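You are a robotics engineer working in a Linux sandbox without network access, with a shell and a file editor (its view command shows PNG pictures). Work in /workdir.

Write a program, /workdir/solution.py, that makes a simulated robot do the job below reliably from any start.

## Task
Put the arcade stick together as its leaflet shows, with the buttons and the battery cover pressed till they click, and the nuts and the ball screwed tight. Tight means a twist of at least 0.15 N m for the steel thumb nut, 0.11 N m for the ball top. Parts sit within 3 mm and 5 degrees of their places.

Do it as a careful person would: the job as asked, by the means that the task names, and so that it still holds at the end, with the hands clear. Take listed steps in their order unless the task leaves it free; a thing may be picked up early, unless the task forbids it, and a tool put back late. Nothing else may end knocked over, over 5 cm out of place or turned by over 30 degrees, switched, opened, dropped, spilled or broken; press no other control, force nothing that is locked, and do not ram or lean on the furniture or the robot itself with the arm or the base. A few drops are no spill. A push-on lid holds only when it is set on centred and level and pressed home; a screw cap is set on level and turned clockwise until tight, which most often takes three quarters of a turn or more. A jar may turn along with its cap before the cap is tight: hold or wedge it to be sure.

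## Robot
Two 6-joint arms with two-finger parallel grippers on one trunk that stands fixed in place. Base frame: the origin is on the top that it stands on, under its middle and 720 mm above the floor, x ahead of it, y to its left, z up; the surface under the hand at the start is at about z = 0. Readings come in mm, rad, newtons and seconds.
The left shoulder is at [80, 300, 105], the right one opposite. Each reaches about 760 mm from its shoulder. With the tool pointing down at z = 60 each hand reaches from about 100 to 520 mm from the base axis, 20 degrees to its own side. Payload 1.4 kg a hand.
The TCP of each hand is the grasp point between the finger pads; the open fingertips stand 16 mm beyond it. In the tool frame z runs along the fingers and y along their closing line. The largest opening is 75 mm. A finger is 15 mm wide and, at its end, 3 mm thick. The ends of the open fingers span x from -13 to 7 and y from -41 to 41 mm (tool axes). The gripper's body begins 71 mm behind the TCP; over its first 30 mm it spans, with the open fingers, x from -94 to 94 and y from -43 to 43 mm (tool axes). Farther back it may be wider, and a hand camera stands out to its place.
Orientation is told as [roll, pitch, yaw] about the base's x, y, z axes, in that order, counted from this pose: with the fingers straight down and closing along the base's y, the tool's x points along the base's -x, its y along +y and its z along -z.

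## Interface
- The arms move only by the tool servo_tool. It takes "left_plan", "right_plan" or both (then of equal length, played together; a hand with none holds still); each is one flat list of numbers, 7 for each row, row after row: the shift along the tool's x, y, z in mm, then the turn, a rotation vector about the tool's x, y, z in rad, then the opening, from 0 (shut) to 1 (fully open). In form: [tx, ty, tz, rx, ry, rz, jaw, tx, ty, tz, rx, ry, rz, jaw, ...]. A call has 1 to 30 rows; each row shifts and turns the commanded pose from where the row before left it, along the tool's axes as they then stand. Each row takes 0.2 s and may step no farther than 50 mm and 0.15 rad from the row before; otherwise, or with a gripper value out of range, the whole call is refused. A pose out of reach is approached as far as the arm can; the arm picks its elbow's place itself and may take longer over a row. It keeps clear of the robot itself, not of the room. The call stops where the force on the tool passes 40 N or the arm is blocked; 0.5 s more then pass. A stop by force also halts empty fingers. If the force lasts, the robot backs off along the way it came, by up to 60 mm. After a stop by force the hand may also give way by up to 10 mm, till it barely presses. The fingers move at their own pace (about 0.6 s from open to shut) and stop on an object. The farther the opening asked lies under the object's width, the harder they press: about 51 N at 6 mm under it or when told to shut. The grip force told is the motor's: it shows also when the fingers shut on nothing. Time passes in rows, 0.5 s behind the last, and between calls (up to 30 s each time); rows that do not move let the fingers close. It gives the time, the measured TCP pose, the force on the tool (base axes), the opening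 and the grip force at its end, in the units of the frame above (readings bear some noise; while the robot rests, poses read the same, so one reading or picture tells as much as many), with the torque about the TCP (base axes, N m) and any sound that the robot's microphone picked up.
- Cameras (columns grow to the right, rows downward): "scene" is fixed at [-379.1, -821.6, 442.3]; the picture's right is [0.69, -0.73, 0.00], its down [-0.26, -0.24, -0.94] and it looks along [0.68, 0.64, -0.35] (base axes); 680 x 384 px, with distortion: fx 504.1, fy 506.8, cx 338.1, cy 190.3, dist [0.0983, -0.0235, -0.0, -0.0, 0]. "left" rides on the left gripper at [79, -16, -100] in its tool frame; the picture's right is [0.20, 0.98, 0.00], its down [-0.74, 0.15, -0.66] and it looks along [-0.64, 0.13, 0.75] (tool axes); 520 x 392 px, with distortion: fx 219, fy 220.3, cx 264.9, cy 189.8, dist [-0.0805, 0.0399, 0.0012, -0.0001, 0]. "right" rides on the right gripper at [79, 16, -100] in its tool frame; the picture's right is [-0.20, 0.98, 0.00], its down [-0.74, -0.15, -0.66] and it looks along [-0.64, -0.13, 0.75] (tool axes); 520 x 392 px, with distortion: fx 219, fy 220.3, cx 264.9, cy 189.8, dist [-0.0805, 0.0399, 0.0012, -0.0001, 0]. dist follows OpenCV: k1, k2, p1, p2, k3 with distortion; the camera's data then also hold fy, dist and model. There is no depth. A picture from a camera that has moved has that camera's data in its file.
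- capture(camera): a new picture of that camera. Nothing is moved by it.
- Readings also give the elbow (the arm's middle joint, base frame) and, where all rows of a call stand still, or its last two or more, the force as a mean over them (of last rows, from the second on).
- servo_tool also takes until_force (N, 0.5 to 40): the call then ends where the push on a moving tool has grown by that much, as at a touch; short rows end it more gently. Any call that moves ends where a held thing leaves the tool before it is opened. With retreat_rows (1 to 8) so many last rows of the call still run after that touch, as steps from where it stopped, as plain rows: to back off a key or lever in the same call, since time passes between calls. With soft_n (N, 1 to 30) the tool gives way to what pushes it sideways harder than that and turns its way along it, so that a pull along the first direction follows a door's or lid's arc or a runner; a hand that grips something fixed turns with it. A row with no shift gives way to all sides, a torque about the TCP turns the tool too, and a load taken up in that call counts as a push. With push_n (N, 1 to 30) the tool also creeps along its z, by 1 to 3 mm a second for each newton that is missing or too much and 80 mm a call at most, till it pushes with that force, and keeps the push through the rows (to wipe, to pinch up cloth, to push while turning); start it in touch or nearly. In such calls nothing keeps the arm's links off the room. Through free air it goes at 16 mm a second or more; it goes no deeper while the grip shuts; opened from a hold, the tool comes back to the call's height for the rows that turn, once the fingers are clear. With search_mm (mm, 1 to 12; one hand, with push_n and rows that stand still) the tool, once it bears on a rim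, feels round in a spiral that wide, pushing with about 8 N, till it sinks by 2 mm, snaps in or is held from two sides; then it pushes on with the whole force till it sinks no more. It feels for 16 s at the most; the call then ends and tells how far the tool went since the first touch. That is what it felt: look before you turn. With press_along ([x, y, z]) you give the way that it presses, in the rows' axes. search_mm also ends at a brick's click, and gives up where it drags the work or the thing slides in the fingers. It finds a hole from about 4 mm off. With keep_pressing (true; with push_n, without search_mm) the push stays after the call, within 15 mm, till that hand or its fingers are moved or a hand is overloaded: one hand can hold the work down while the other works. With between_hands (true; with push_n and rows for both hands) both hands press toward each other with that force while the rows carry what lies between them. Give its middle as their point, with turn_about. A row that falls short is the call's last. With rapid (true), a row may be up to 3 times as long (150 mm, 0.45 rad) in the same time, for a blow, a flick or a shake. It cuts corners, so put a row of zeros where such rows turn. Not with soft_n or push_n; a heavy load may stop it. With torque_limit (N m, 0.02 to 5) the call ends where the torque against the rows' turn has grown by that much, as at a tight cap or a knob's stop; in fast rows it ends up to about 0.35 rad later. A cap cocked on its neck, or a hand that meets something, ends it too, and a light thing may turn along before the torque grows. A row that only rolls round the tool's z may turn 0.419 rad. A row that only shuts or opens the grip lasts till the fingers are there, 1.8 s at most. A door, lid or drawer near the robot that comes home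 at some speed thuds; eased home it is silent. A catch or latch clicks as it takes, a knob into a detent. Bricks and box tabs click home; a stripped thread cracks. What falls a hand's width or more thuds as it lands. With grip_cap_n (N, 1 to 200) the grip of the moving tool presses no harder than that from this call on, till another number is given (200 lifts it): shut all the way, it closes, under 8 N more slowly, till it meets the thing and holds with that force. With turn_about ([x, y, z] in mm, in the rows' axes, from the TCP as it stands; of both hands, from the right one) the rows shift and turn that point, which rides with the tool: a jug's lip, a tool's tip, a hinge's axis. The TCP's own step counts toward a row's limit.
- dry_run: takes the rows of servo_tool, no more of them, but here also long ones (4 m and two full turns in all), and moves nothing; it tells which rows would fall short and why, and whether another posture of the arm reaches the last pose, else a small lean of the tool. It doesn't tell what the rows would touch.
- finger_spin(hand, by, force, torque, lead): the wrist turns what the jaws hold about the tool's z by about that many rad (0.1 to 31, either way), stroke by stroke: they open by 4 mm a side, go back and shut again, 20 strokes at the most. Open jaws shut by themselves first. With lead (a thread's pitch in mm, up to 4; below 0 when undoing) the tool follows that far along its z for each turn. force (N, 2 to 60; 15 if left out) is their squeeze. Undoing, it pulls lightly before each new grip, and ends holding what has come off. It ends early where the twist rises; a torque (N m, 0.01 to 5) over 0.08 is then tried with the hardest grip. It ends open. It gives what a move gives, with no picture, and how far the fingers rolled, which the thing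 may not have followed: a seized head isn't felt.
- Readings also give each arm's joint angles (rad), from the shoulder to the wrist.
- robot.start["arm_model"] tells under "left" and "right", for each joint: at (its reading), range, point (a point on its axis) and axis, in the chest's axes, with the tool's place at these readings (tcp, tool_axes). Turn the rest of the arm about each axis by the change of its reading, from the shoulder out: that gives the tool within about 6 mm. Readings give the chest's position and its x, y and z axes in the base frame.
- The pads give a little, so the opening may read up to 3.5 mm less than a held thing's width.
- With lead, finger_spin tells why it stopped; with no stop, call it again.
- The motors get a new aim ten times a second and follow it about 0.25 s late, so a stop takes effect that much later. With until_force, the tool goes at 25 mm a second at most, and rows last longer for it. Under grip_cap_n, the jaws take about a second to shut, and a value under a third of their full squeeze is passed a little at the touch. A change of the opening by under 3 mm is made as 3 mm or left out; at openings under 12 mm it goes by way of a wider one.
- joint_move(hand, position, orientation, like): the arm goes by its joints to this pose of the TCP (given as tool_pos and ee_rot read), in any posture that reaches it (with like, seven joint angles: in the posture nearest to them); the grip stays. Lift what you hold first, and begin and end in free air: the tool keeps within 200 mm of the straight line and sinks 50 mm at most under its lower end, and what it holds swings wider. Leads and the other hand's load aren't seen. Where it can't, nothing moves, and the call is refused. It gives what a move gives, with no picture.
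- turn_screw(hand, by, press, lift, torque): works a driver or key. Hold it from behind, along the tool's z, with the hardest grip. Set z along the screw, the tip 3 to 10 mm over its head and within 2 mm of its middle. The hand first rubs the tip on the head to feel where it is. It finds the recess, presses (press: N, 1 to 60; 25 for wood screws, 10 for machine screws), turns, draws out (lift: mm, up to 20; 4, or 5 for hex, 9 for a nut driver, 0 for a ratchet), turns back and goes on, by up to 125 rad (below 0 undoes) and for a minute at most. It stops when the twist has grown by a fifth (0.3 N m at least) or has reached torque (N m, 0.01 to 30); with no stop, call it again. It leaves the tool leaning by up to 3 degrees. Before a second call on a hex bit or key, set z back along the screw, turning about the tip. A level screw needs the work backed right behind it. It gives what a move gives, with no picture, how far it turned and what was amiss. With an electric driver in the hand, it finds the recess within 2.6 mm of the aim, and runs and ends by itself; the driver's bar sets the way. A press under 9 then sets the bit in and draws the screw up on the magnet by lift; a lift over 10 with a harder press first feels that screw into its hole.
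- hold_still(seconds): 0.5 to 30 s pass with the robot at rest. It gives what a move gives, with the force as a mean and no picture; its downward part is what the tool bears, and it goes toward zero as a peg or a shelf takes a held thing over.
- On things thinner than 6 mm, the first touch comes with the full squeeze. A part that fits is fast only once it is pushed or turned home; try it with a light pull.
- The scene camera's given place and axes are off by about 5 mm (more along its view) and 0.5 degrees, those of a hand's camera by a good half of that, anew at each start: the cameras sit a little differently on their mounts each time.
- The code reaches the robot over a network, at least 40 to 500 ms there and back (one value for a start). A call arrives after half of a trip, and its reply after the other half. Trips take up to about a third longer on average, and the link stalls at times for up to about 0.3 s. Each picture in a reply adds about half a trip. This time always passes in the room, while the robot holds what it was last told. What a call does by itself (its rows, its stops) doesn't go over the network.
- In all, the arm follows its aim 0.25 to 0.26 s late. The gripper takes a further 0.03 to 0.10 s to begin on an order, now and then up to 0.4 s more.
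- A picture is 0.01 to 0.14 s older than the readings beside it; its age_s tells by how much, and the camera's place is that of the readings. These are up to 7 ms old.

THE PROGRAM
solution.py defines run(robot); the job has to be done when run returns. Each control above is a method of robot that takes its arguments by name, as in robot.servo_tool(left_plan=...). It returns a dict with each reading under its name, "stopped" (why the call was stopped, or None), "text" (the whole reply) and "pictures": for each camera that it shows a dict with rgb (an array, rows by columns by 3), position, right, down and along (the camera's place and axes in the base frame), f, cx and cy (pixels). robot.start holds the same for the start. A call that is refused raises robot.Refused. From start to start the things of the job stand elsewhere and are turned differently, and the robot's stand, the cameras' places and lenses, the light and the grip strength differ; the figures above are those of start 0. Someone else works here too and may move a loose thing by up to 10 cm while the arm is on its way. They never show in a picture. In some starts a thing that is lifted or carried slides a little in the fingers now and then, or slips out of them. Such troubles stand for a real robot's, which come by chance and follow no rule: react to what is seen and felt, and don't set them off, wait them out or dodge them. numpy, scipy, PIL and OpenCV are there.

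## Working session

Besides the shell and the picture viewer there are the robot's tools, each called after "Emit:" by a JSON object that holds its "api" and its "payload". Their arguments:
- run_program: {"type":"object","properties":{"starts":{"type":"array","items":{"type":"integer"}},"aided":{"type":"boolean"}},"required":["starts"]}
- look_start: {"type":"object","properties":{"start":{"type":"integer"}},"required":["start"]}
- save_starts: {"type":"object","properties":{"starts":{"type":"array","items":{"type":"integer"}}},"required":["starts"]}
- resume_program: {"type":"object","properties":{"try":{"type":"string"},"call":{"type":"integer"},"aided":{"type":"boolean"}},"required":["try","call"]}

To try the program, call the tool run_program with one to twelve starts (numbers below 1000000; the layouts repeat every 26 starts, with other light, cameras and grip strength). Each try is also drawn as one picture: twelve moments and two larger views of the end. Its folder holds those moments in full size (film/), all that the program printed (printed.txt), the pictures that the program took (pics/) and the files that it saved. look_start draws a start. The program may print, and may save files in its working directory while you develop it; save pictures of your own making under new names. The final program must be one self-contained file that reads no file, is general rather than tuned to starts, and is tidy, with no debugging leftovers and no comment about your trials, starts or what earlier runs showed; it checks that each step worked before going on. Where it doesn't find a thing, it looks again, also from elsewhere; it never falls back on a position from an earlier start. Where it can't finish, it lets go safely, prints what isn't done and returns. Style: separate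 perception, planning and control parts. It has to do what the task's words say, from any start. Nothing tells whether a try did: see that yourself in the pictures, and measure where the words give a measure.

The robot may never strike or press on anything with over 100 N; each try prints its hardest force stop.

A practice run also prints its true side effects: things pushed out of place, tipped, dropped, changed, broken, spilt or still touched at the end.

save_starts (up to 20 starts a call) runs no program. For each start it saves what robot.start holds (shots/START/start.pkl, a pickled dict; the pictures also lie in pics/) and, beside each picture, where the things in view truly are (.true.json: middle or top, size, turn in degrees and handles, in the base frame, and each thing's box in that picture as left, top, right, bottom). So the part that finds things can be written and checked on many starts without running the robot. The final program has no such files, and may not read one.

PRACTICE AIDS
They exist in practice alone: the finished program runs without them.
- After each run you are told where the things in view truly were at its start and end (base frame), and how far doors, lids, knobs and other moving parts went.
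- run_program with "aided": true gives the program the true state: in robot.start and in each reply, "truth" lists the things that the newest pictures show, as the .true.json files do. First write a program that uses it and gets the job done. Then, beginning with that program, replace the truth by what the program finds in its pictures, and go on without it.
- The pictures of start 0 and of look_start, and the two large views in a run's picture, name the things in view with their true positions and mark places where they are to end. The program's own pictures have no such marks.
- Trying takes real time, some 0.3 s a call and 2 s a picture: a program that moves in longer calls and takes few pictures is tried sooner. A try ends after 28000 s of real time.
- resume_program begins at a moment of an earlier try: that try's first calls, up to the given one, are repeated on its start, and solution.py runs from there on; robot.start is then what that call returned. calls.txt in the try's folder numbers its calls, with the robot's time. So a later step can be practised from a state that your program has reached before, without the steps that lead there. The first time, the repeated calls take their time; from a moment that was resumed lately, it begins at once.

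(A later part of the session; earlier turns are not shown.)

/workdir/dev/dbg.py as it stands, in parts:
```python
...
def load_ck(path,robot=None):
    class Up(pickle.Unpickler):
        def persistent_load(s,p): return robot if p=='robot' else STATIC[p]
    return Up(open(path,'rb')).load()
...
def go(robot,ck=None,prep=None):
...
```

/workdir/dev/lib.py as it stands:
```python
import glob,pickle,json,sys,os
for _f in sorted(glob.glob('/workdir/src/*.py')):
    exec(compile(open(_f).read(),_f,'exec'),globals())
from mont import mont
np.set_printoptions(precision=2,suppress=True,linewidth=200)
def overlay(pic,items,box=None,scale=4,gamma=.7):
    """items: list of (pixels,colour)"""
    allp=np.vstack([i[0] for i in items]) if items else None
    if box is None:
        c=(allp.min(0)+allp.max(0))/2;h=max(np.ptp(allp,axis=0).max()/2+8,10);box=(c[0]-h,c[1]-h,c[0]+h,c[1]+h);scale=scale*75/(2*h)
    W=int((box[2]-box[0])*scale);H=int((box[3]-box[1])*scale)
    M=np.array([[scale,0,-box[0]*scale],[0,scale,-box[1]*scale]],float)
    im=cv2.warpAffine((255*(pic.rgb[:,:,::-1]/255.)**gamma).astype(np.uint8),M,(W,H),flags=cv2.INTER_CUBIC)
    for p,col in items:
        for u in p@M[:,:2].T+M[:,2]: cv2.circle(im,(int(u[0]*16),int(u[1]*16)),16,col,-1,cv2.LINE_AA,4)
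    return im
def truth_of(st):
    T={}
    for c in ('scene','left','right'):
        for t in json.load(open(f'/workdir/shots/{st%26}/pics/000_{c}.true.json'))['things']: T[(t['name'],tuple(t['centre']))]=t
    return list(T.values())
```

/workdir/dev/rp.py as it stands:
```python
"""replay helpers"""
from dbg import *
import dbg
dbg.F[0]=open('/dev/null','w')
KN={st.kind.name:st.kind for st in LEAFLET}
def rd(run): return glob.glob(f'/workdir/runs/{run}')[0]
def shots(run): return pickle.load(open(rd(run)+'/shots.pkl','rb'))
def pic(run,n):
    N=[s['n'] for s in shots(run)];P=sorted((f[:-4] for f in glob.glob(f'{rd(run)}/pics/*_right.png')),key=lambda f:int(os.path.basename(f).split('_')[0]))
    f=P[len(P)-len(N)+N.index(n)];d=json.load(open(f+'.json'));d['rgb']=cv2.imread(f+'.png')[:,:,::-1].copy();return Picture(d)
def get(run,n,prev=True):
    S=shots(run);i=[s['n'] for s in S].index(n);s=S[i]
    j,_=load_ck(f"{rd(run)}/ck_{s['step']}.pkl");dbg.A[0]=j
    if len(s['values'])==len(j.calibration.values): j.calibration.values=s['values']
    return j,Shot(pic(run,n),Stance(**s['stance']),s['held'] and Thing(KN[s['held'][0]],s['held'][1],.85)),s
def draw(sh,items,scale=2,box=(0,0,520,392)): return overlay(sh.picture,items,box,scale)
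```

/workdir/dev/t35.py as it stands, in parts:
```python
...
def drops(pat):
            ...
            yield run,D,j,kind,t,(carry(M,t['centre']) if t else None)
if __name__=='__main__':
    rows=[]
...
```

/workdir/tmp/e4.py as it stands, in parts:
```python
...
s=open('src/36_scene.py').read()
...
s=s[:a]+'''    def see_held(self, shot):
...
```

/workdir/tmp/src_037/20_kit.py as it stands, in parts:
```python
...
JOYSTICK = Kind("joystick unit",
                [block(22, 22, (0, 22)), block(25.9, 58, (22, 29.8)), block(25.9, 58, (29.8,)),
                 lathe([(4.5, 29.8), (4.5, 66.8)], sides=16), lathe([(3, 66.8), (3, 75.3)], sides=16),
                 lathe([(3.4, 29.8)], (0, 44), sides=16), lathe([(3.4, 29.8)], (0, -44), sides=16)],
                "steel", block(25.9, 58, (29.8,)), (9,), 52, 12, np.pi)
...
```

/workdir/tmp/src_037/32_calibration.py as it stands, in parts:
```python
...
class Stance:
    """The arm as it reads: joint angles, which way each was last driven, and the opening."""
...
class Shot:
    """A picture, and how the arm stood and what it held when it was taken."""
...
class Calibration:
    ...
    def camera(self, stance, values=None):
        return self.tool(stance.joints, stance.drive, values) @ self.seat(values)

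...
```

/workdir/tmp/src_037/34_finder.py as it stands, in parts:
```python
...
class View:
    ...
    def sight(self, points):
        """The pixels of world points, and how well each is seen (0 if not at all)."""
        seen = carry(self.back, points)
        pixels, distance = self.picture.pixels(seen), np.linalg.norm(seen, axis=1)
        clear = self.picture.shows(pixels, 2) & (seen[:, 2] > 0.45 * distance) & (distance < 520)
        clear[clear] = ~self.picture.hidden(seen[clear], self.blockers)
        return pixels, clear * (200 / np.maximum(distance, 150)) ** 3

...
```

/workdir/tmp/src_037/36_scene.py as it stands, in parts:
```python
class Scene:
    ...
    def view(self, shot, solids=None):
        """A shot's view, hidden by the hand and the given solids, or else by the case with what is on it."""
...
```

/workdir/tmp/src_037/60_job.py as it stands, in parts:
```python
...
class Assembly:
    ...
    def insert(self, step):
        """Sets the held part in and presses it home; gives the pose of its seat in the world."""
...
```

```bash
cd /workdir; cp solution.py tmp/solution_038.py; ls runs/038_start101 runs/038_start101/pics | head -20; ls runs/038_start101/pics | wc -l; sed -n '95,330p' runs/038_start101/calls.txt | awk '{printf "%s:%s:%s ", $1,$2,substr($4,1,1)}'; cat runs/038_start101/printed.txt
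```

```text
runs/038_start101:
calls.txt
film
film.png
pics
printed.txt
solution.py

runs/038_start101/pics:
000_left.json
000_left.png
000_right.json
000_right.png
000_scene.json
000_scene.png
006_right.json
006_right.png
009_right.json
009_right.png
014_right.json
250
95:131.7:d 96:138.0:s 97:139.1:h 98:139.2:c 99:140.5:d 100:142.3:s 101:143.4:h 102:143.5:c 103:144.5:s 104:145.6:h 105:146.6:s 106:147.7:h 107:148.9:s 108:150.0:h 109:150.1:c 110:151.4:s 111:152.5:h 112:158.9:s 113:160.0:h 114:160.1:c 115:162.1:s 116:163.2:h 117:163.3:c 118:164.7:s 119:165.8:h 120:166.9:h 121:168.1:s 122:168.9:s 123:170.0:h 124:170.1:c 125:171.4:s 126:172.5:h 127:173.3:s 128:174.4:h 129:175.8:s 130:176.6:s 131:177.7:h 132:177.8:c 133:179.0:s 134:180.0:h 135:180.8:s 136:181.9:h 137:182.8:s 138:183.9:h 139:184.7:s 140:185.8:h 141:186.7:s 142:187.7:h 143:188.9:h 144:190.3:s 145:191.1:s 146:192.5:s 147:194.1:s 148:195.9:s 149:198.2:s 150:200.3:s 151:202.4:s 152:203.5:h 153:204.6:h 154:204.7:c 155:206.6:s 156:207.7:h 157:208.8:h 158:208.8:c 159:210.0:s 160:211.1:h 161:212.2:h 162:213.6:s 163:214.4:s 164:215.5:h 165:216.6:h 166:216.7:c 167:217.8:s 168:218.9:h 169:219.7:s 170:220.8:h 171:221.8:s 172:222.9:h 173:224.0:h 174:225.2:s 175:226.0:s 176:227.1:h 177:228.2:h 178:228.3:c 179:229.5:s 180:230.6:h 181:231.4:s 182:232.5:h 183:233.3:s 184:234.4:h 185:235.2:s 186:236.3:h 187:237.1:s 188:238.2:h 189:239.6:s 190:240.4:s 191:241.5:h 192:241.6:c 193:242.8:s 194:243.9:h 195:244.7:s 196:245.8:h 197:247.0:s 198:247.8:s 199:248.9:h 200:249.0:c 201:250.1:s 202:251.3:h 203:252.1:s 204:253.2:h 205:254.1:s 206:255.2:h 207:256.0:s 208:257.1:h 209:257.9:s 210:259.0:h 211:260.4:s 212:261.2:s 213:262.3:h 214:262.4:c 215:263.5:s 216:264.6:h 217:265.4:s 218:266.5:h 219:267.9:s 220:268.7:s 221:269.8:h 222:269.9:c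 223:271.1:s 224:272.2:h 225:273.0:s 226:274.1:h 227:275.4:s 228:276.2:s 229:277.3:h 230:278.4:h 231:278.5:c 232:279.6:s 233:280.7:h 234:281.8:h 235:282.7:s 236:283.8:h 237:284.9:h 238:286.2:s 239:287.0:s 240:288.1:h 241:288.2:c 242:289.4:s 243:290.5:h 244:291.3:s 245:292.4:h 246:293.9:s 247:294.6:s 248:295.7:h 249:296.8:h 250:296.9:c 251:298.3:s 252:299.4:h 253:300.3:s 254:301.4:h 255:302.1:s 256:303.2:h 257:304.7:s 258:305.5:s 259:306.6:h 260:306.6:c 261:308.0:s 262:309.1:h 263:310.2:s 264:311.0:s 265:312.1:h 266:313.2:h 267:313.5:c 268:314.6:s 269:315.7:h 270:316.5:s 271:317.6:h 272:318.4:s 273:319.5:h 274:320.5:s 275:321.6:h 276:322.6:s 277:323.7:h 278:324.8:h 279:326.0:s 280:326.8:s 281:327.9:h 282:329.1:h 283:329.2:c 284:330.4:s 285:331.4:h 286:332.3:s 287:333.4:h 288:334.6:s 289:335.4:s 290:336.5:h 291:337.6:h 292:337.6:c 293:338.8:s 294:339.9:h 295:340.7:s 296:341.8:h 297:343.0:s 298:343.9:s 299:345.0:h 300:346.3:d 301:349.9:s 302:351.0:h 303:352.1:h 304:353.5:s 305:354.3:s 306:355.3:s 307:356.5:s 308:357.6:h 309:358.4:d 310:360.2:s 311:361.3:h 312:361.4:c 313:362.4:d 314:364.2:s 315:365.3:h 316:366.4:h 317:366.5:c 318:367.4:s 319:368.5:h 320:369.5:s 321:370.6:h 322:371.8:s 323:372.9:h 324:373.0:c 325:374.3:s 326:375.4:h 327:378.4:s 328:379.6:h 329:379.7:c 330:381.6:s Trying again: the battery cover does not go home.
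Trying again: the battery cover does not go in.
The arcade stick is put together.
```

```bash
cd /workdir; cat > solution.py <<'E'
import sys
sys.path.insert(0,'/workdir/dev')
import dbg
def run(robot):
    dbg.LAST[0]=4
    dbg.go(robot)
E
python3 - <<'E'
import sys;sys.path.insert(0,'/workdir/dev')
import cv2,numpy as np,glob,os
P=sorted(glob.glob('/workdir/runs/038_start101/pics/*_right.png'),key=lambda f:int(os.path.basename(f).split('_')[0]))
print([os.path.basename(p)[:3] for p in P[18:50]])
sel=[P[i] for i in (24,25,26,27,28,29,31,35,40)]
ims=[cv2.resize(cv2.imread(p)[60:300,120:420],None,fx=1.4,fy=1.4) for p in sel]
for im,p in zip(ims,sel): cv2.putText(im,os.path.basename(p)[:3],(5,20),0,.6,(0,255,0),2)
cv2.imwrite('/workdir/tmp/o.png',np.vstack([np.hstack(ims[i:i+3]) for i in (0,3,6)]))
E
```

```text
['071', '075', '078', '089', '095', '099', '116', '120', '128', '134', '137', '145', '154', '178', '183', '191', '204', '219', '228', '243', '251', '261', '272', '281', '292', '299', '316', '325', '347', '352', '359', '365']
```

View /workdir/tmp/o.png

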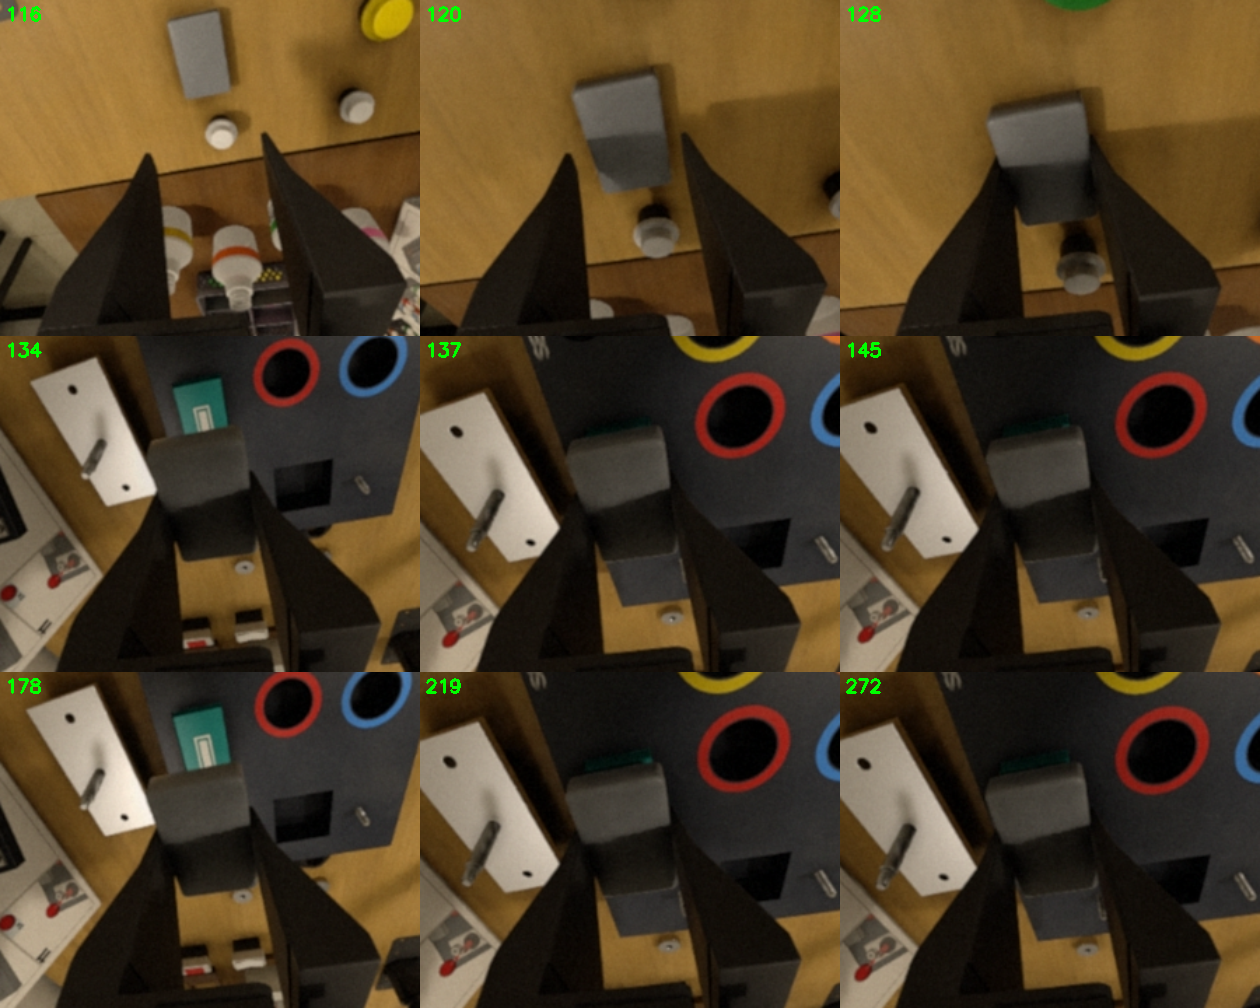

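Emit:
{"api": "run_program", "payload": {"starts": [101,88], "aided": true}}

```text
start 101: the program ran to its end; ended at 314 s after 260 calls; force stops 0; side effects: none; picture: runs/039_start101/film.png
truly, at the start (base frame, mm): arcade stick case middle [248.0, -191.0, 32.0], turned -92.0 degrees; joystick unit middle [392.0, -172.0, 38.0], turned 2.0 degrees; shaft sleeve middle [272.0, -13.0, 17.0], turned -91.0 degrees; battery pack middle [162.0, -509.0, 17.0], turned -78.0 degrees; battery cover middle [219.0, -456.0, 7.0], turned -90.0 degrees; white arcade button middle [224.0, -523.0, 14.0], turned -98.0 degrees; white arcade button middle [342.0, -520.0, 14.0], turned -75.0 degrees; red arcade button middle [405.0, -306.0, 14.0], turned -112.0 degrees; yellow arcade button middle [355.0, -449.0, 14.0], turned -87.0 degrees; green arcade button middle [243.0, -377.0, 14.0], turned -71.0 degrees; blue arcade button middle [328.0, -386.0, 14.0], turned -103.0 degrees; orange arcade button middle [392.0, -368.0, 14.0], turned -88.0 degrees; purple arcade button middle [447.0, -394.0, 14.0], turned -83.0 degrees; steel thumb nut middle [308.0, 30.0, 5.0], turned -83.0 degrees; ball top middle [401.0, -28.0, 16.0], turned -109.0 degrees; cover plate middle [408.0, 350.0, 7.0], turned -90.0 degrees
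truly, at the end (base frame, mm): arcade stick case middle [248.0, -191.0, 32.0], turned -92.0 degrees; joystick unit middle [392.0, -172.0, 38.0], turned 2.0 degrees; shaft sleeve middle [272.0, -13.0, 17.0], turned -91.0 degrees; battery cover middle [308.0, -178.0, 53.0], turned 88.0 degrees; white arcade button middle [308.0, -299.0, 45.0], turned -54.0 degrees; white arcade button middle [310.0, -255.0, 45.0], turned -31.0 degrees; red arcade button middle [405.0, -306.0, 14.0], turned -112.0 degrees; yellow arcade button middle [355.0, -449.0, 14.0], turned -87.0 degrees; green arcade button middle [253.0, -291.0, 45.0], turned -58.0 degrees; blue arcade button middle [328.0, -386.0, 14.0], turned -103.0 degrees; orange arcade button middle [392.0, -368.0, 14.0], turned -88.0 degrees; purple arcade button middle [447.0, -394.0, 14.0], turned -83.0 degrees; steel thumb nut middle [215.0, 38.0, 5.0], turned -102.0 degrees; steel thumb nut middle [308.0, 30.0, 5.0], turned -83.0 degrees; ball top middle [401.0, -28.0, 16.0], turned -109.0 degrees; cover plate middle [408.0, 350.0, 7.0], turned -90.0 degrees
The arcade stick is put together.
clock 313.6 calls 260

start 88: the program ran to its end; ended at 405 s after 293 calls; force stops 0; side effects: none; picture: runs/039_start88/film.png
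truly, at the start (base frame, mm): arcade stick case middle [336.0, -203.0, 32.0], turned -91.0 degrees; joystick unit middle [472.0, -136.0, 38.0], turned 3.0 degrees; shaft sleeve middle [333.0, -11.0, 17.0], turned -64.0 degrees; battery pack middle [243.0, -500.0, 17.0], turned -100.0 degrees; battery cover middle [179.0, -365.0, 7.0], turned -74.0 degrees; white arcade button middle [331.0, -518.0, 14.0], turned -94.0 degrees; white arcade button middle [535.0, -456.0, 14.0], turned -72.0 degrees; red arcade button middle [342.0, -378.0, 14.0], turned -80.0 degrees; yellow arcade button middle [394.0, -464.0, 14.0], turned -88.0 degrees; green arcade button middle [409.0, -391.0, 14.0], turned -97.0 degrees; blue arcade button middle [309.0, -452.0, 14.0], turned -85.0 degrees; orange arcade button middle [499.0, -297.0, 14.0], turned -87.0 degrees; purple arcade button middle [495.0, -388.0, 14.0], turned -97.0 degrees; ball top middle [456.0, 12.0, 16.0], turned -85.0 degrees; switchboard base middle [353.0, 350.0, 37.0], turned -90.0 degrees; yellow mister bottle middle [192.0, -642.0, 46.0], turned -99.0 degrees
truly, at the end (base frame, mm): arcade stick case middle [336.0, -203.0, 32.0], turned -91.0 degrees; joystick unit middle [472.0, -136.0, 38.0], turned 3.0 degrees; shaft sleeve middle [333.0, -11.0, 17.0], turned -64.0 degrees; dust washer middle [196.0, -34.0, 6.0], turned -60.0 degrees; battery cover middle [395.0, -189.0, 53.0], turned 89.0 degrees; white arcade button middle [397.0, -309.0, 45.0], turned -65.0 degrees; white arcade button middle [398.0, -265.0, 45.0], turned 152.0 degrees; red arcade button middle [342.0, -378.0, 14.0], turned -80.0 degrees; yellow arcade button middle [394.0, -464.0, 14.0], turned -88.0 degrees; green arcade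 button middle [343.0, -303.0, 45.0], turned -83.0 degrees; blue arcade button middle [309.0, -452.0, 14.0], turned -85.0 degrees; orange arcade button middle [499.0, -297.0, 14.0], turned -87.0 degrees; purple arcade button middle [495.0, -388.0, 14.0], turned -97.0 degrees; ball top middle [456.0, 12.0, 16.0], turned -85.0 degrees; switchboard base middle [353.0, 350.0, 37.0], turned -90.0 degrees; cover plate middle [458.0, 350.0, 7.0], turned -90.0 degrees
The arcade stick is put together.
clock 405.2 calls 293
```

```bash
cd /workdir; python3 dev/sm.py -v 039 | cut -c1-300; awk '/=== 1 /,/=== 2 /' runs/039_start101/debug.txt | grep -v "^  shot" | cut -c1-150 | tail -22;  awk '/=== 4 /,/=== 5 /' runs/039_start88/debug.txt | grep -v "^  shot" | cut -c1-330 | grep -B6 -A14 TROUBLE
```

```text
039_start88 end t 404 survey ['16 / 16']
   0 battery pack   r-55 l-0 c15 g0.86 set(0.2 -0.3) in1 [ -0.9 -0.2 -10.3]
   1 battery cover  r-48 l-0 c30 g0.98 set(0.5 0.1) inFAIL2 [-1.2 1.3 7.8] set(0.4 -0.5) in1 [-1.3 -0.3 2.2] snap F14.9 z-2.
   2 white button   r-117 l-16 c20 g1.00 set(0.6 -0.5) in1 [ 0.4 0.2 -7.8] snap F15.4 z-18.5
   3 white button   r-7 l-0 c25 g1.00 set(0.8 -0.2) inFAIL1 [-2.3 0.3 -0.5] set(1.2 0.5) inFAIL1 [-1.4 -0.4 -0.4] set(0.8 0.4) in1 [ 0.6 0.6 -5.2] snap F14.1 z-16.6
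   4 green button   r-0 l-0 c22 g0.84 set(0.5 -1.6) in1 [ 0. 0.1 -10.6] snap F15.3 z-16.4
039_start101 end t 312 survey ['16 / 16']
   0 battery pack   r-16 l-0 c27 g0.95 set(0.4 -1.0) in1 [-1.2 -0.4 -9.3]
   1 battery cover  r-42 l-0 c37 PLANS4 g0.95 set(0.6 -0.4) in1 [1.3 1.1 2.3] snap F17.7 z-1.5 |1x NEW battery cover [ 168. -425.] 0.97; LOS |1x LOST battery cover;
   2 white button   r7 l-0 c35 g1.00 set(0.8 -1.5) in1 [-0.3 -0.3 -8.3] snap F13.3 z-16.9
   3 white button   r7 l-0 c33 g1.00 set(0.6 -0.1) in1 [ -0.1 0.1 -10.1] snap F14.5 z-17.3
   4 green button   r7 l-0 c21 g0.90 set(0.4 0.4) in1 [ -0.4 0.8 -10.2] snap F14.7 z-16.8
  settled 1.0 -0.3
    #122 t157 n1 tcp [ 166.6 -424.2   15.4] y-91 F [ 0.2 -0.2  3.9] Mz -0.02 w 37.7 g 40.3 {'grip_cap_n': 40.0} 
  grasped [-1.07  0.02 15.18] axis [ 0.2 -0.2] 0.95
    #125 t160 n3 tcp [ 167.  -424.5   30.1] y-91 F [-0.8 -0.5 -1. ] Mz 0.02 w 37.7 g 40.1  
    #128 t168 n31 tcp [ 314.8 -179.5  146.8] y88 F [-0.1  0.5 -0.2] Mz -0.06 w 37.7 g 40.1 part [ 0.2 -0.7 85.7]  
  case [ 0.74  0.33  0.   -0.01 -0.01 -0.2 ] places 1
  held same
    #131 t171 n5 tcp [ 314.7 -181.    79.8] y88 F [0.8 1.3 0.8] Mz 0.02 w 37.7 g 39.9 part [ 1.7 -0.6 18.6]  
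  case [ 0.58  0.66  0.19 -0.02 -0.04 -0.21] places 1
  held same
    #135 t174 n1 tcp [ 315.7 -180.1   73.9] y88 F [-0.7  0.6  1.7] Mz -0.02 w 37.7 g 40.2 part [ 0.7  0.3 12.7]  
  settled 0.6 -0.4
    #137 t177 n3 tcp [ 316.5 -180.6   63.5] y88 F [0.6 1.1 1.5] Mz -0.03 w 37.7 g 40.3 part [1.3 1.1 2.3]  
  feel_in True
    #138 t178 n1 tcp [ 316.3 -180.2   62.8] y88 F [-0.7  1.   0.1] Mz 0.0 w 37.7 g 39.9 part [1.  0.9 1.6]  
    #139 t179 n4 tcp [ 316.  -179.5   61.5] y88 F [-1.2  0.1  7.3] Mz -0.04 w 37.7 g 40.3 part [0.2 0.5 0.3]  
    #140 t181 n5 tcp [ 315.4 -178.5   60.8] y88 F [-0.6  0.7 13.9] Mz 0.03 w 37.7 g 40.2 part [-0.8 -0.2 -0.4]  
    #141 t182 n6 tcp [ 315.3 -179.5   59.7] y88 F [-1.8  0.2 17.7] Mz 0.07 w 37.7 g 40.4 part [ 0.2 -0.4 -1.5]  ['heard: snap']
    #142 t183 n1 tcp [ 315.1 -180.5   60.7] y88 F [-2.9 -0.3 -3.8] Mz 0.09 w 37.7 g 39.8  
    #143 t184 n1 tcp [ 315.7 -180.4   60.6] y88 F [-1.4 -0.1  0. ] Mz -0.01 w 47.8 g 0.0  
    #144 t186 n3 tcp [ 317.  -181.1   83.4] y88 F [-0.3  0.  -1.3] Mz -0.04 w 47.8 g 0.0  
=== 2 white button t 186.6
```

```bash
cd /workdir; cat > tmp/m.py <<'E'
import sys,cv2,numpy as np,glob,os,json
run,a,b=sys.argv[1],int(sys.argv[2]),int(sys.argv[3])
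P=sorted(glob.glob(f'/workdir/runs/{run}/pics/*_right.png'),key=lambda f:int(os.path.basename(f).split('_')[0]))
sel=P[a:b];ims=[cv2.resize(cv2.imread(p),None,fx=.6,fy=.6,interpolation=cv2.INTER_AREA) for p in sel]
for i,(im,p) in enumerate(zip(ims,sel)): cv2.putText(im,f'{a+i}:'+os.path.basename(p)[:-10]+str(np.round(json.load(open(p[:-4]+'.json'))['position']).astype(int)),(5,20),0,.5,(0,255,0),1)
while len(ims)%4: ims.append(ims[0]*0)
cv2.imwrite('/workdir/tmp/o.png',np.vstack([np.hstack(ims[i:i+4]) for i in range(0,len(ims),4)]))
E
python3 tmp/m.py 038_start88 44 60
```

```text
(no output)
```

View /workdir/tmp/o.png

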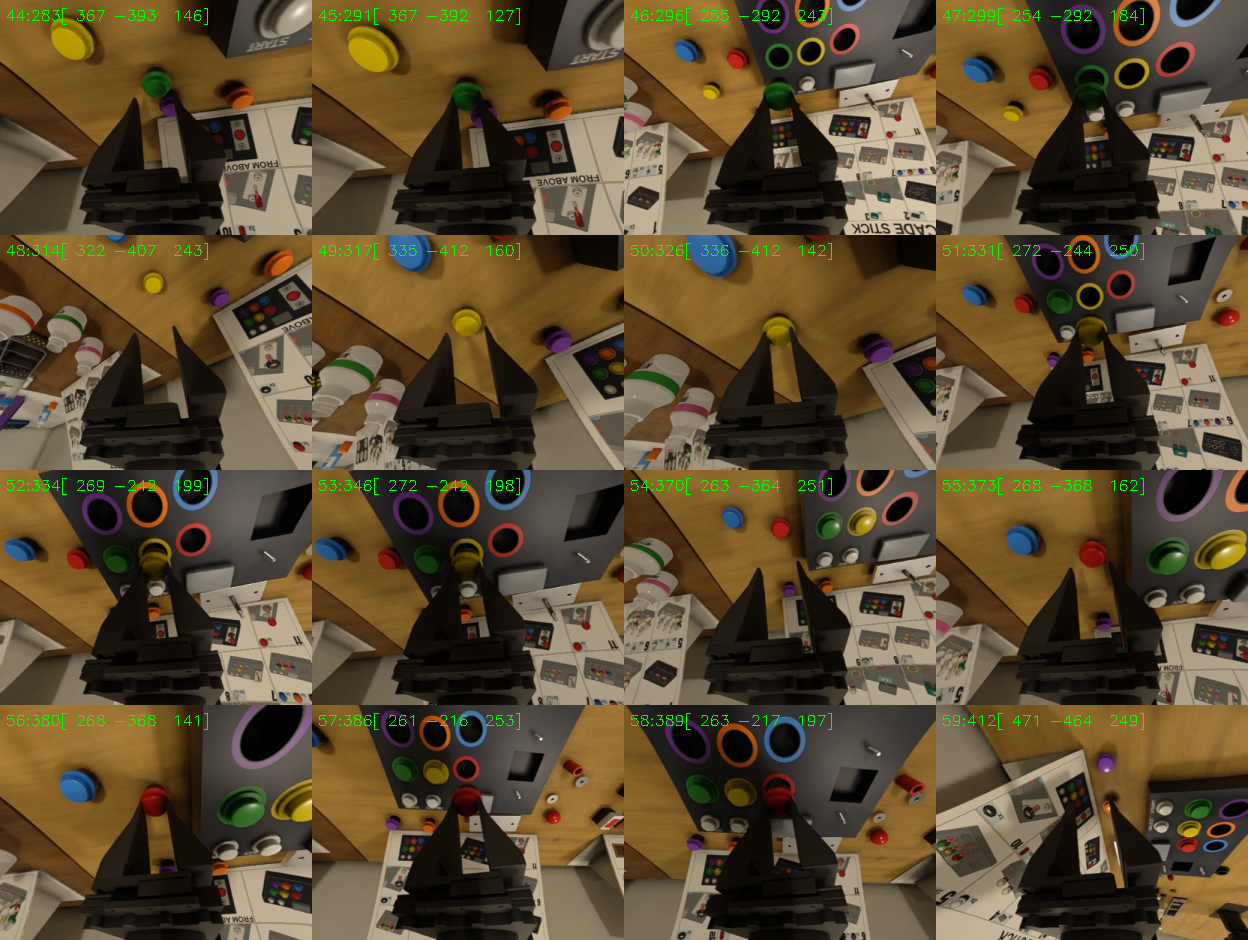

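```bash
cd /workdir; python3 tmp/m.py 038_start88 37 45; awk '$1>=225 && $1<=285 {printf "%s:%s:%s ", $1,$2,substr($4,1,1)}' runs/038_start88/calls.txt; grep -B8 -A4 "slipped" runs/035_start36/debug.txt | cut -c1-400 | head -30
```

```text
225:328.3:h 226:329.5:s 227:330.8:h 228:331.7:s 229:333.0:h 230:334.0:s 231:335.3:h 232:336.6:s 233:337.9:h 234:339.1:h 235:339.4:c 236:340.9:s 237:342.1:h 238:344.4:s 239:347.3:s 240:348.6:h 241:348.9:c 242:353.0:s 243:354.2:h 244:354.4:c 245:357.2:s 246:358.5:h 247:358.7:c 248:359.9:s 249:361.2:h 250:362.4:s 251:363.6:h 252:365.1:s 253:366.4:h 254:366.6:c 255:368.1:s 256:369.4:h 257:372.1:s 258:373.3:h 259:373.5:c 260:375.5:s 261:376.8:h 262:377.1:c 263:378.4:s 264:379.6:h 265:380.6:s 266:381.8:h 267:383.4:s 268:384.5:s 269:386.0:s 270:386.9:s 271:387.9:s 272:389.2:s 273:390.5:h 274:393.6:s 275:394.9:h 276:395.2:c 277:397.9:s 278:399.2:h 279:399.6:c 280:401.0:s 281:402.3:h 282:403.2:s 283:404.4:h 284:405.7:h 285:407.0:s     #306 t467 n1 tcp [ 481.7 -138.6   53.4] y3 F [-2.9 -0.4 -0.4] Mz 0.02 w 21.1 g 0.0  
    #307 t468 n1 tcp [ 482.  -138.1   55.7] y3 F [-2.7 -0.6 -1.9] Mz 0.03 w 21.1 g 0.0  
  settled 0.7 1.2
    #308 t469 n1 tcp [ 482.2 -136.8   57.4] y3 F [-2.5 -1.7 -0.1] Mz 0.01 w 8.2 g 37.5 {'grip_cap_n': 40.0} 
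  shot #309
  grasped [15.61 -0.29 55.5 ] axis [-15.9  -0.1] 0.97
    #310 t471 n3 tcp [ 480.  -138.2   69.2] y3 F [-1.  -1.6 -2.3] Mz 0.03 w 8.2 g 37.8  
    #311 t474 n16 tcp [ 461.  -133.8  155.9] y15 F [0.3 0.1 0.7] Mz 0.05 w 0.0 g 39.4  ['stopped in row 6 (right hand): the held thing left the tool; the commanded pose is now the measured one']
  TROUBLE the joystick unit slipped out of the fingers
  TRUTH scene [('arcade stick case', [336.0, -203.0, 32.0], [0.0, 65.0], -91.0, 0), ('joystick unit', [444.0, -83.0, 38.0], [-5.0, 81.0], 4.0, 55)]
  TRUTH right [('arcade stick case', [336.0, -203.0, 32.0], [0.0, 65.0], -91.0, 0), ('joystick unit', [444.0, -83.0, 38.0], [-5.0, 81.0], 4.0, 55)]
    #314 t477 n6 tcp [ 381.5 -231.6  154. ] y12 F [1.6 0.7 1. ] Mz 0.01 w 0.0 g 39.0  
  shot #315
```

View /workdir/tmp/o.png

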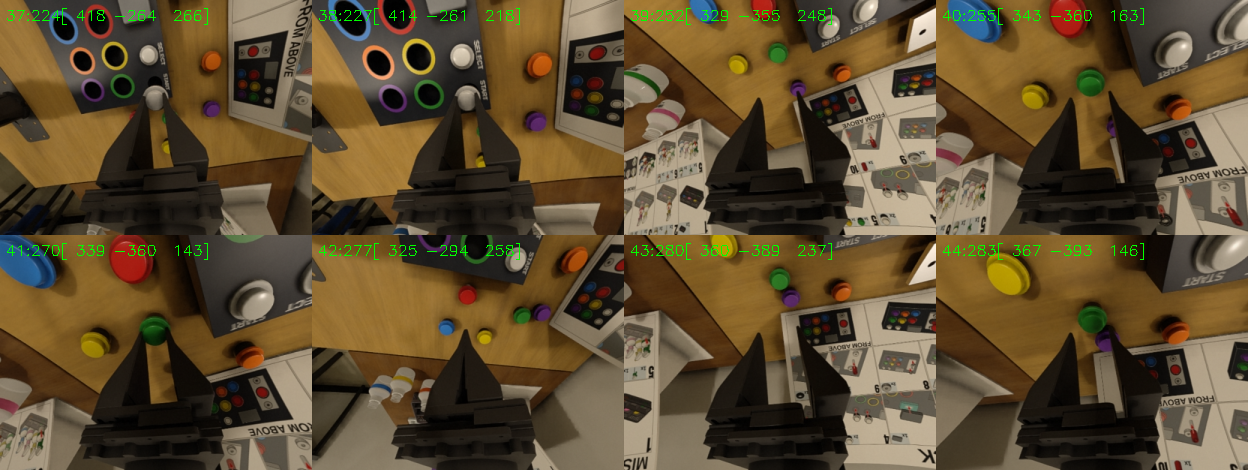

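```bash
cd /workdir; OMP_NUM_THREADS=1 python3 dev/t35.py '036_*' | awk '{print}' | sed 's/ views / v/; s/start//' | column -c 200
```

```text
bash: column: command not found
```

```bash
cd /workdir; OMP_NUM_THREADS=1 python3 dev/t35.py '036_*' | sed 's/ views / v/; s/start//; s/ button//; s/  */ /g' | paste - - - 
```

```text
0 battery pack row 5 h 149 v6 d 24 foot 0 tilt 0	15 battery pack row 13 h 151 v6 d 70 foot 0 tilt 90	17 battery pack row 25 h 146 v6 d 23 foot 46 tilt 90
19 battery pack row 19 h 150 v6 d 155 foot 0 tilt 90	20 battery pack row 25 h 151 v6 d 9 foot 30 tilt 59	21 battery pack row 23 h 148 v6 d 150 foot 0 tilt 90
0 battery cover row 9 h 149 v6 d 58 foot 0 tilt 90	15 battery cover row 24 h 148 v6 d 26 foot 46 tilt 0	17 battery cover row 24 h 152 v6 d 70 foot 46 tilt 180
19 battery cover row 26 h 150 v6 d 22 foot 46 tilt 0	20 battery cover row 14 h 149 v6 d 91 foot 0 tilt 180	21 battery cover row 29 h 148 v6 d 11 foot 46 tilt 0
15 white row 1 h 119 v6 d 31 foot -10 tilt 124	17 white row 2 h 145 v6 d 38 foot -5 tilt 117	20 white row 8 h 159 v6 d 71 foot 0 tilt 0
21 white row 7 h 148 v6 d 117 foot -6 tilt 80	0 white row 3 h 149 v6 d 67 foot -5 tilt 80	15 white row 1 h 123 v6 d 18 foot -9 tilt 80
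17 white row 8 h 152 v6 d 345 foot -5 tilt 80	19 white row 2 h 145 v6 d 106 foot 0 tilt 0	21 white row 11 h 148 v6 d 1 foot 32 tilt 0
0 green row 3 h 149 v6 d 27 foot 0 tilt 0	17 green row 4 h 153 v6 d 81 foot -11 tilt 118	19 green row 3 h 151 v6 d 72 foot -10 tilt 80
21 green row 6 h 147 v6 d 157 foot -1 tilt 7	15 yellow row 3 h 151 v6 d 70 foot 0 tilt 180	17 yellow row 9 h 148 v6 d 36 foot 46 tilt 0
19 yellow row 3 h 150 v6 d 55 foot -10 tilt 80	20 yellow row 7 h 157 v6 d 142 foot -10 tilt 118	21 yellow row 10 h 148 v6 d 300 foot -5 tilt 80
0 red row 7 h 149 v6 d 59 foot 46 tilt 0	15 red row 4 h 149 v6 d 67 foot 0 tilt 0	17 red row 3 h 144 v6 d 68 foot 0 tilt 180
19 red row 8 h 149 v6 d 57 foot 60 tilt 0	20 red row 10 h 149 v6 d 4 foot 26 tilt 121	0 purple row 3 h 152 v6 d 81 foot 0 tilt 180
17 purple row 9 h 152 v6 d 103 foot -8 tilt 80	20 purple row 6 h 158 v6 d 118 foot 0 tilt 0	21 purple row 4 h 167 v6 d 98 foot -9 tilt 80
0 orange row 10 h 151 v6 d 221 foot -9 tilt 80	15 orange row 9 h 150 v6 d 5 foot 46 tilt 0	19 orange row 8 h 145 v6 d 420 foot -10 tilt 80
20 orange row 8 h 153 v6 d 186 foot -5 tilt 80	0 blue row 15 h 148 v6 d 5 foot 29 tilt 29	17 blue row 9 h 148 v6 d 171 foot 0 tilt 0
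19 blue row 9 h 149 v6 d 145 foot 0 tilt 180	20 blue row 13 h 149 v6 d 105 foot 13 tilt 80	21 blue row 11 h 151 v6 d 387 foot -8 tilt 118
0 joystick unit row 9 h 153 v6 d 95 foot -4 tilt 78	17 joystick unit row 7 h 153 v6 d 55 foot -5 tilt 65	20 joystick unit row 7 h 157 v6 d 73 foot 0 tilt 0
21 joystick unit row 6 h 161 v6 d 38 foot 0 tilt 0	0 thumb nut row 7 h 157 v6 d 58 foot 0 tilt 10	15 thumb nut row 2 h 136 v6 d 2 foot 0 tilt 0
17 thumb nut row 1 h 105 v6 d 1 foot 0 tilt 0	19 thumb nut row 1 h 104 v6 d 1 foot 0 tilt 0	20 thumb nut row 12 h 153 v6 d 37 foot 46 tilt 0
21 thumb nut row 1 h 102 v6 d 4 foot 0 tilt 0	0 thumb nut row 9 h 148 v6 d 38 foot 46 tilt 0	15 thumb nut row 9 h 149 v6 d 60 foot 0 tilt 0
17 thumb nut row 1 h 105 v6 d 2 foot 0 tilt 0	19 thumb nut row 3 h 142 v6 d 5 foot 0 tilt 0	20 thumb nut row 9 h 150 v6 d 105 foot -4 tilt 90
21 thumb nut row 4 h 141 v6 d 25 foot 0 tilt 0	0 shaft sleeve row 6 h 162 v6 d 61 foot 0 tilt 0	15 shaft sleeve row 1 h 118 v6 d 2 foot 0 tilt 0
17 shaft sleeve row 1 h 122 v6 d 3 foot 0 tilt 0	19 shaft sleeve row 8 h 142 v6 d 128 foot -3 tilt 90	20 shaft sleeve row 5 h 154 v6 d 45 foot 0 tilt 0
21 shaft sleeve row 1 h 117 v6 d 2 foot 0 tilt 0	0 dust washer row 3 h 149 v6 d 35 foot -1 tilt 14	15 dust washer row 4 h 150 v6 d 48 foot 0 tilt 0
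17 dust washer row 1 h 109 v6 d 1 foot 0 tilt 0	19 dust washer row 7 h 151 v6 d 126 foot 0 tilt 0	20 dust washer row 2 h 141 v6 d 1 foot 0 tilt 0
21 dust washer row 4 h 149 v6 d 64 foot 0 tilt 0	0 ball top row 8 h 148 v6 d 9 foot 17 tilt 166	15 ball top row 8 h 151 v6 d 263 foot 0 tilt 0
17 ball top row 8 h 146 v6 d 60 foot 46 tilt 0	19 ball top row 9 h 145 v6 d 36 foot 46 tilt 0	20 ball top row 5 h 160 v6 NOT SEEN
21 ball top row 7 h 172 v6 d 218 foot -5 tilt 90		
```

```bash
cd /workdir; cat > dev/t39.py <<'E'
"""cache of the drop data: tmp/drops/N.pkl"""
from t35 import *
os.makedirs('/workdir/tmp/drops',exist_ok=True)
out=[]
for run,D,j,kind,t,c in drops('036_*'):
    if t is None: continue
    out.append(dict(run=run,i=D['i'],shots=D['shots'],at=D['at'],t=t,c=c,name=kind.name))
out.sort(key=lambda d:(d['i'],d['run']))
pickle.dump(out,open('/workdir/tmp/drops/index.pkl','wb'));print(len(out),out[0]['t'])
E
cat > dev/fall.py <<'E'
import sys;sys.path.insert(0,'/workdir/dev')
from rp import *
IDX=pickle.load(open('/workdir/tmp/drops/index.pkl','rb'))
def case(k):
    d=IDX[k];S={s['n']:s for s in shots(d['run'])};j,_=load_ck(f"{rd(d['run'])}/ck_{d['i']}.pkl");dbg.A[0]=j
    return d,j,KN[d['name']],[Shot(pic(d['run'],n),Stance(**S[n]['stance'])) for n in d['shots']]
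def crops(k,d,j,sh,n=2,size=150,items=lambda v:[],half=45):
    V=[j.scene.view(s) for s in sh];W=[v.sight(d['c'][None]) for v in V];o=[]
    for i in np.argsort([-w[1][0] for w in W])[:n]:
        u=W[i][0][0];h=half*219/np.linalg.norm(V[i].camera[:3,3]-d['c']);u=np.clip(u,0,520)
        im=overlay(sh[i].picture,items(V[i]) or [(np.zeros((0,2)),(0,0,0))],(u[0]-h,u[1]-h,u[0]+h,u[1]+h),size/(2*h)+1e-6)
        im=cv2.resize(im,(size,size));cv2.putText(im,f"{k} t{d['t']['tilt']}"+' X'*(not W[i][1][0]),(2,12),0,.45,(0,255,0),1);o.append(im)
    return np.hstack(o)
def sheet(ims,cols,f='/workdir/tmp/o.png'):
    while len(ims)%cols: ims.append(ims[0]*0)
    cv2.imwrite(f,np.vstack([np.hstack(ims[i:i+cols]) for i in range(0,len(ims),cols)]))
if __name__=='__main__':
    ims=[]
    for k in map(int,sys.argv[1:]):
        d,j,kind,sh=case(k);ims.append(crops(k,d,j,sh,half=80 if kind is JOYSTICK else 45))
    sheet(ims,4)
E
cd dev; OMP_NUM_THREADS=1 python3 t39.py; python3 - <<'E'
import pickle
I=pickle.load(open('/workdir/tmp/drops/index.pkl','rb'))
print(' '.join(f"{k}:{d['name'].split()[0][:4] if 'button' in d['name'] else d['name'].split()[-1][:4]}{d['t']['tilt']}{'c' if d['t']['foot_top_z'][0]>10 else ''}" for k,d in enumerate(I)))
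E
OMP_NUM_THREADS=1 python3 fall.py 1 2 3 4 6 7 8 10 12 14 15 16 22 23 25 28 29 33 34 43 46 48 49 52 56 58 62 67 70 76 78 80
```

```text
81 {'name': 'battery pack', 'centre': [134.0, -491.0, 17.0], 'size': [54.0, 30.0, 33.0], 'yaw': -115.0, 'tilt': 0, 'foot_top_z': [0.0, 33.0]}
0:pack0 1:pack90 2:pack90c 3:pack90 4:pack59c 5:pack90 6:cove90 7:cove0c 8:cove180c 9:cove0c 10:cove180 11:cove0c 12:whit124 13:whit117 14:whit0 15:whit80 16:whit80 17:whit80 18:whit80 19:whit0 20:whit0c 21:gree0 22:gree118 23:gree80 24:gree7 25:yell180 26:yell0c 27:yell80 28:yell118 29:yell80 30:red0c 31:red0 32:red180 33:red0c 34:red121c 35:purp180 36:purp80 37:purp0 38:purp80 39:oran80 40:oran0c 41:oran80 42:oran80 43:blue29c 44:blue0 45:blue180 46:blue80c 47:blue118 48:unit78 49:unit65 50:unit0 51:unit0 52:nut10 53:nut0 54:nut0 55:nut0 56:nut0c 57:nut0 58:nut0c 59:nut0 60:nut0 61:nut0 62:nut90 63:nut0 64:slee0 65:slee0 66:slee0 67:slee90 68:slee0 69:slee0 70:wash14 71:wash0 72:wash0 73:wash0 74:wash0 75:wash0 76:top166c 77:top0 78:top0c 79:top0c 80:top90
```

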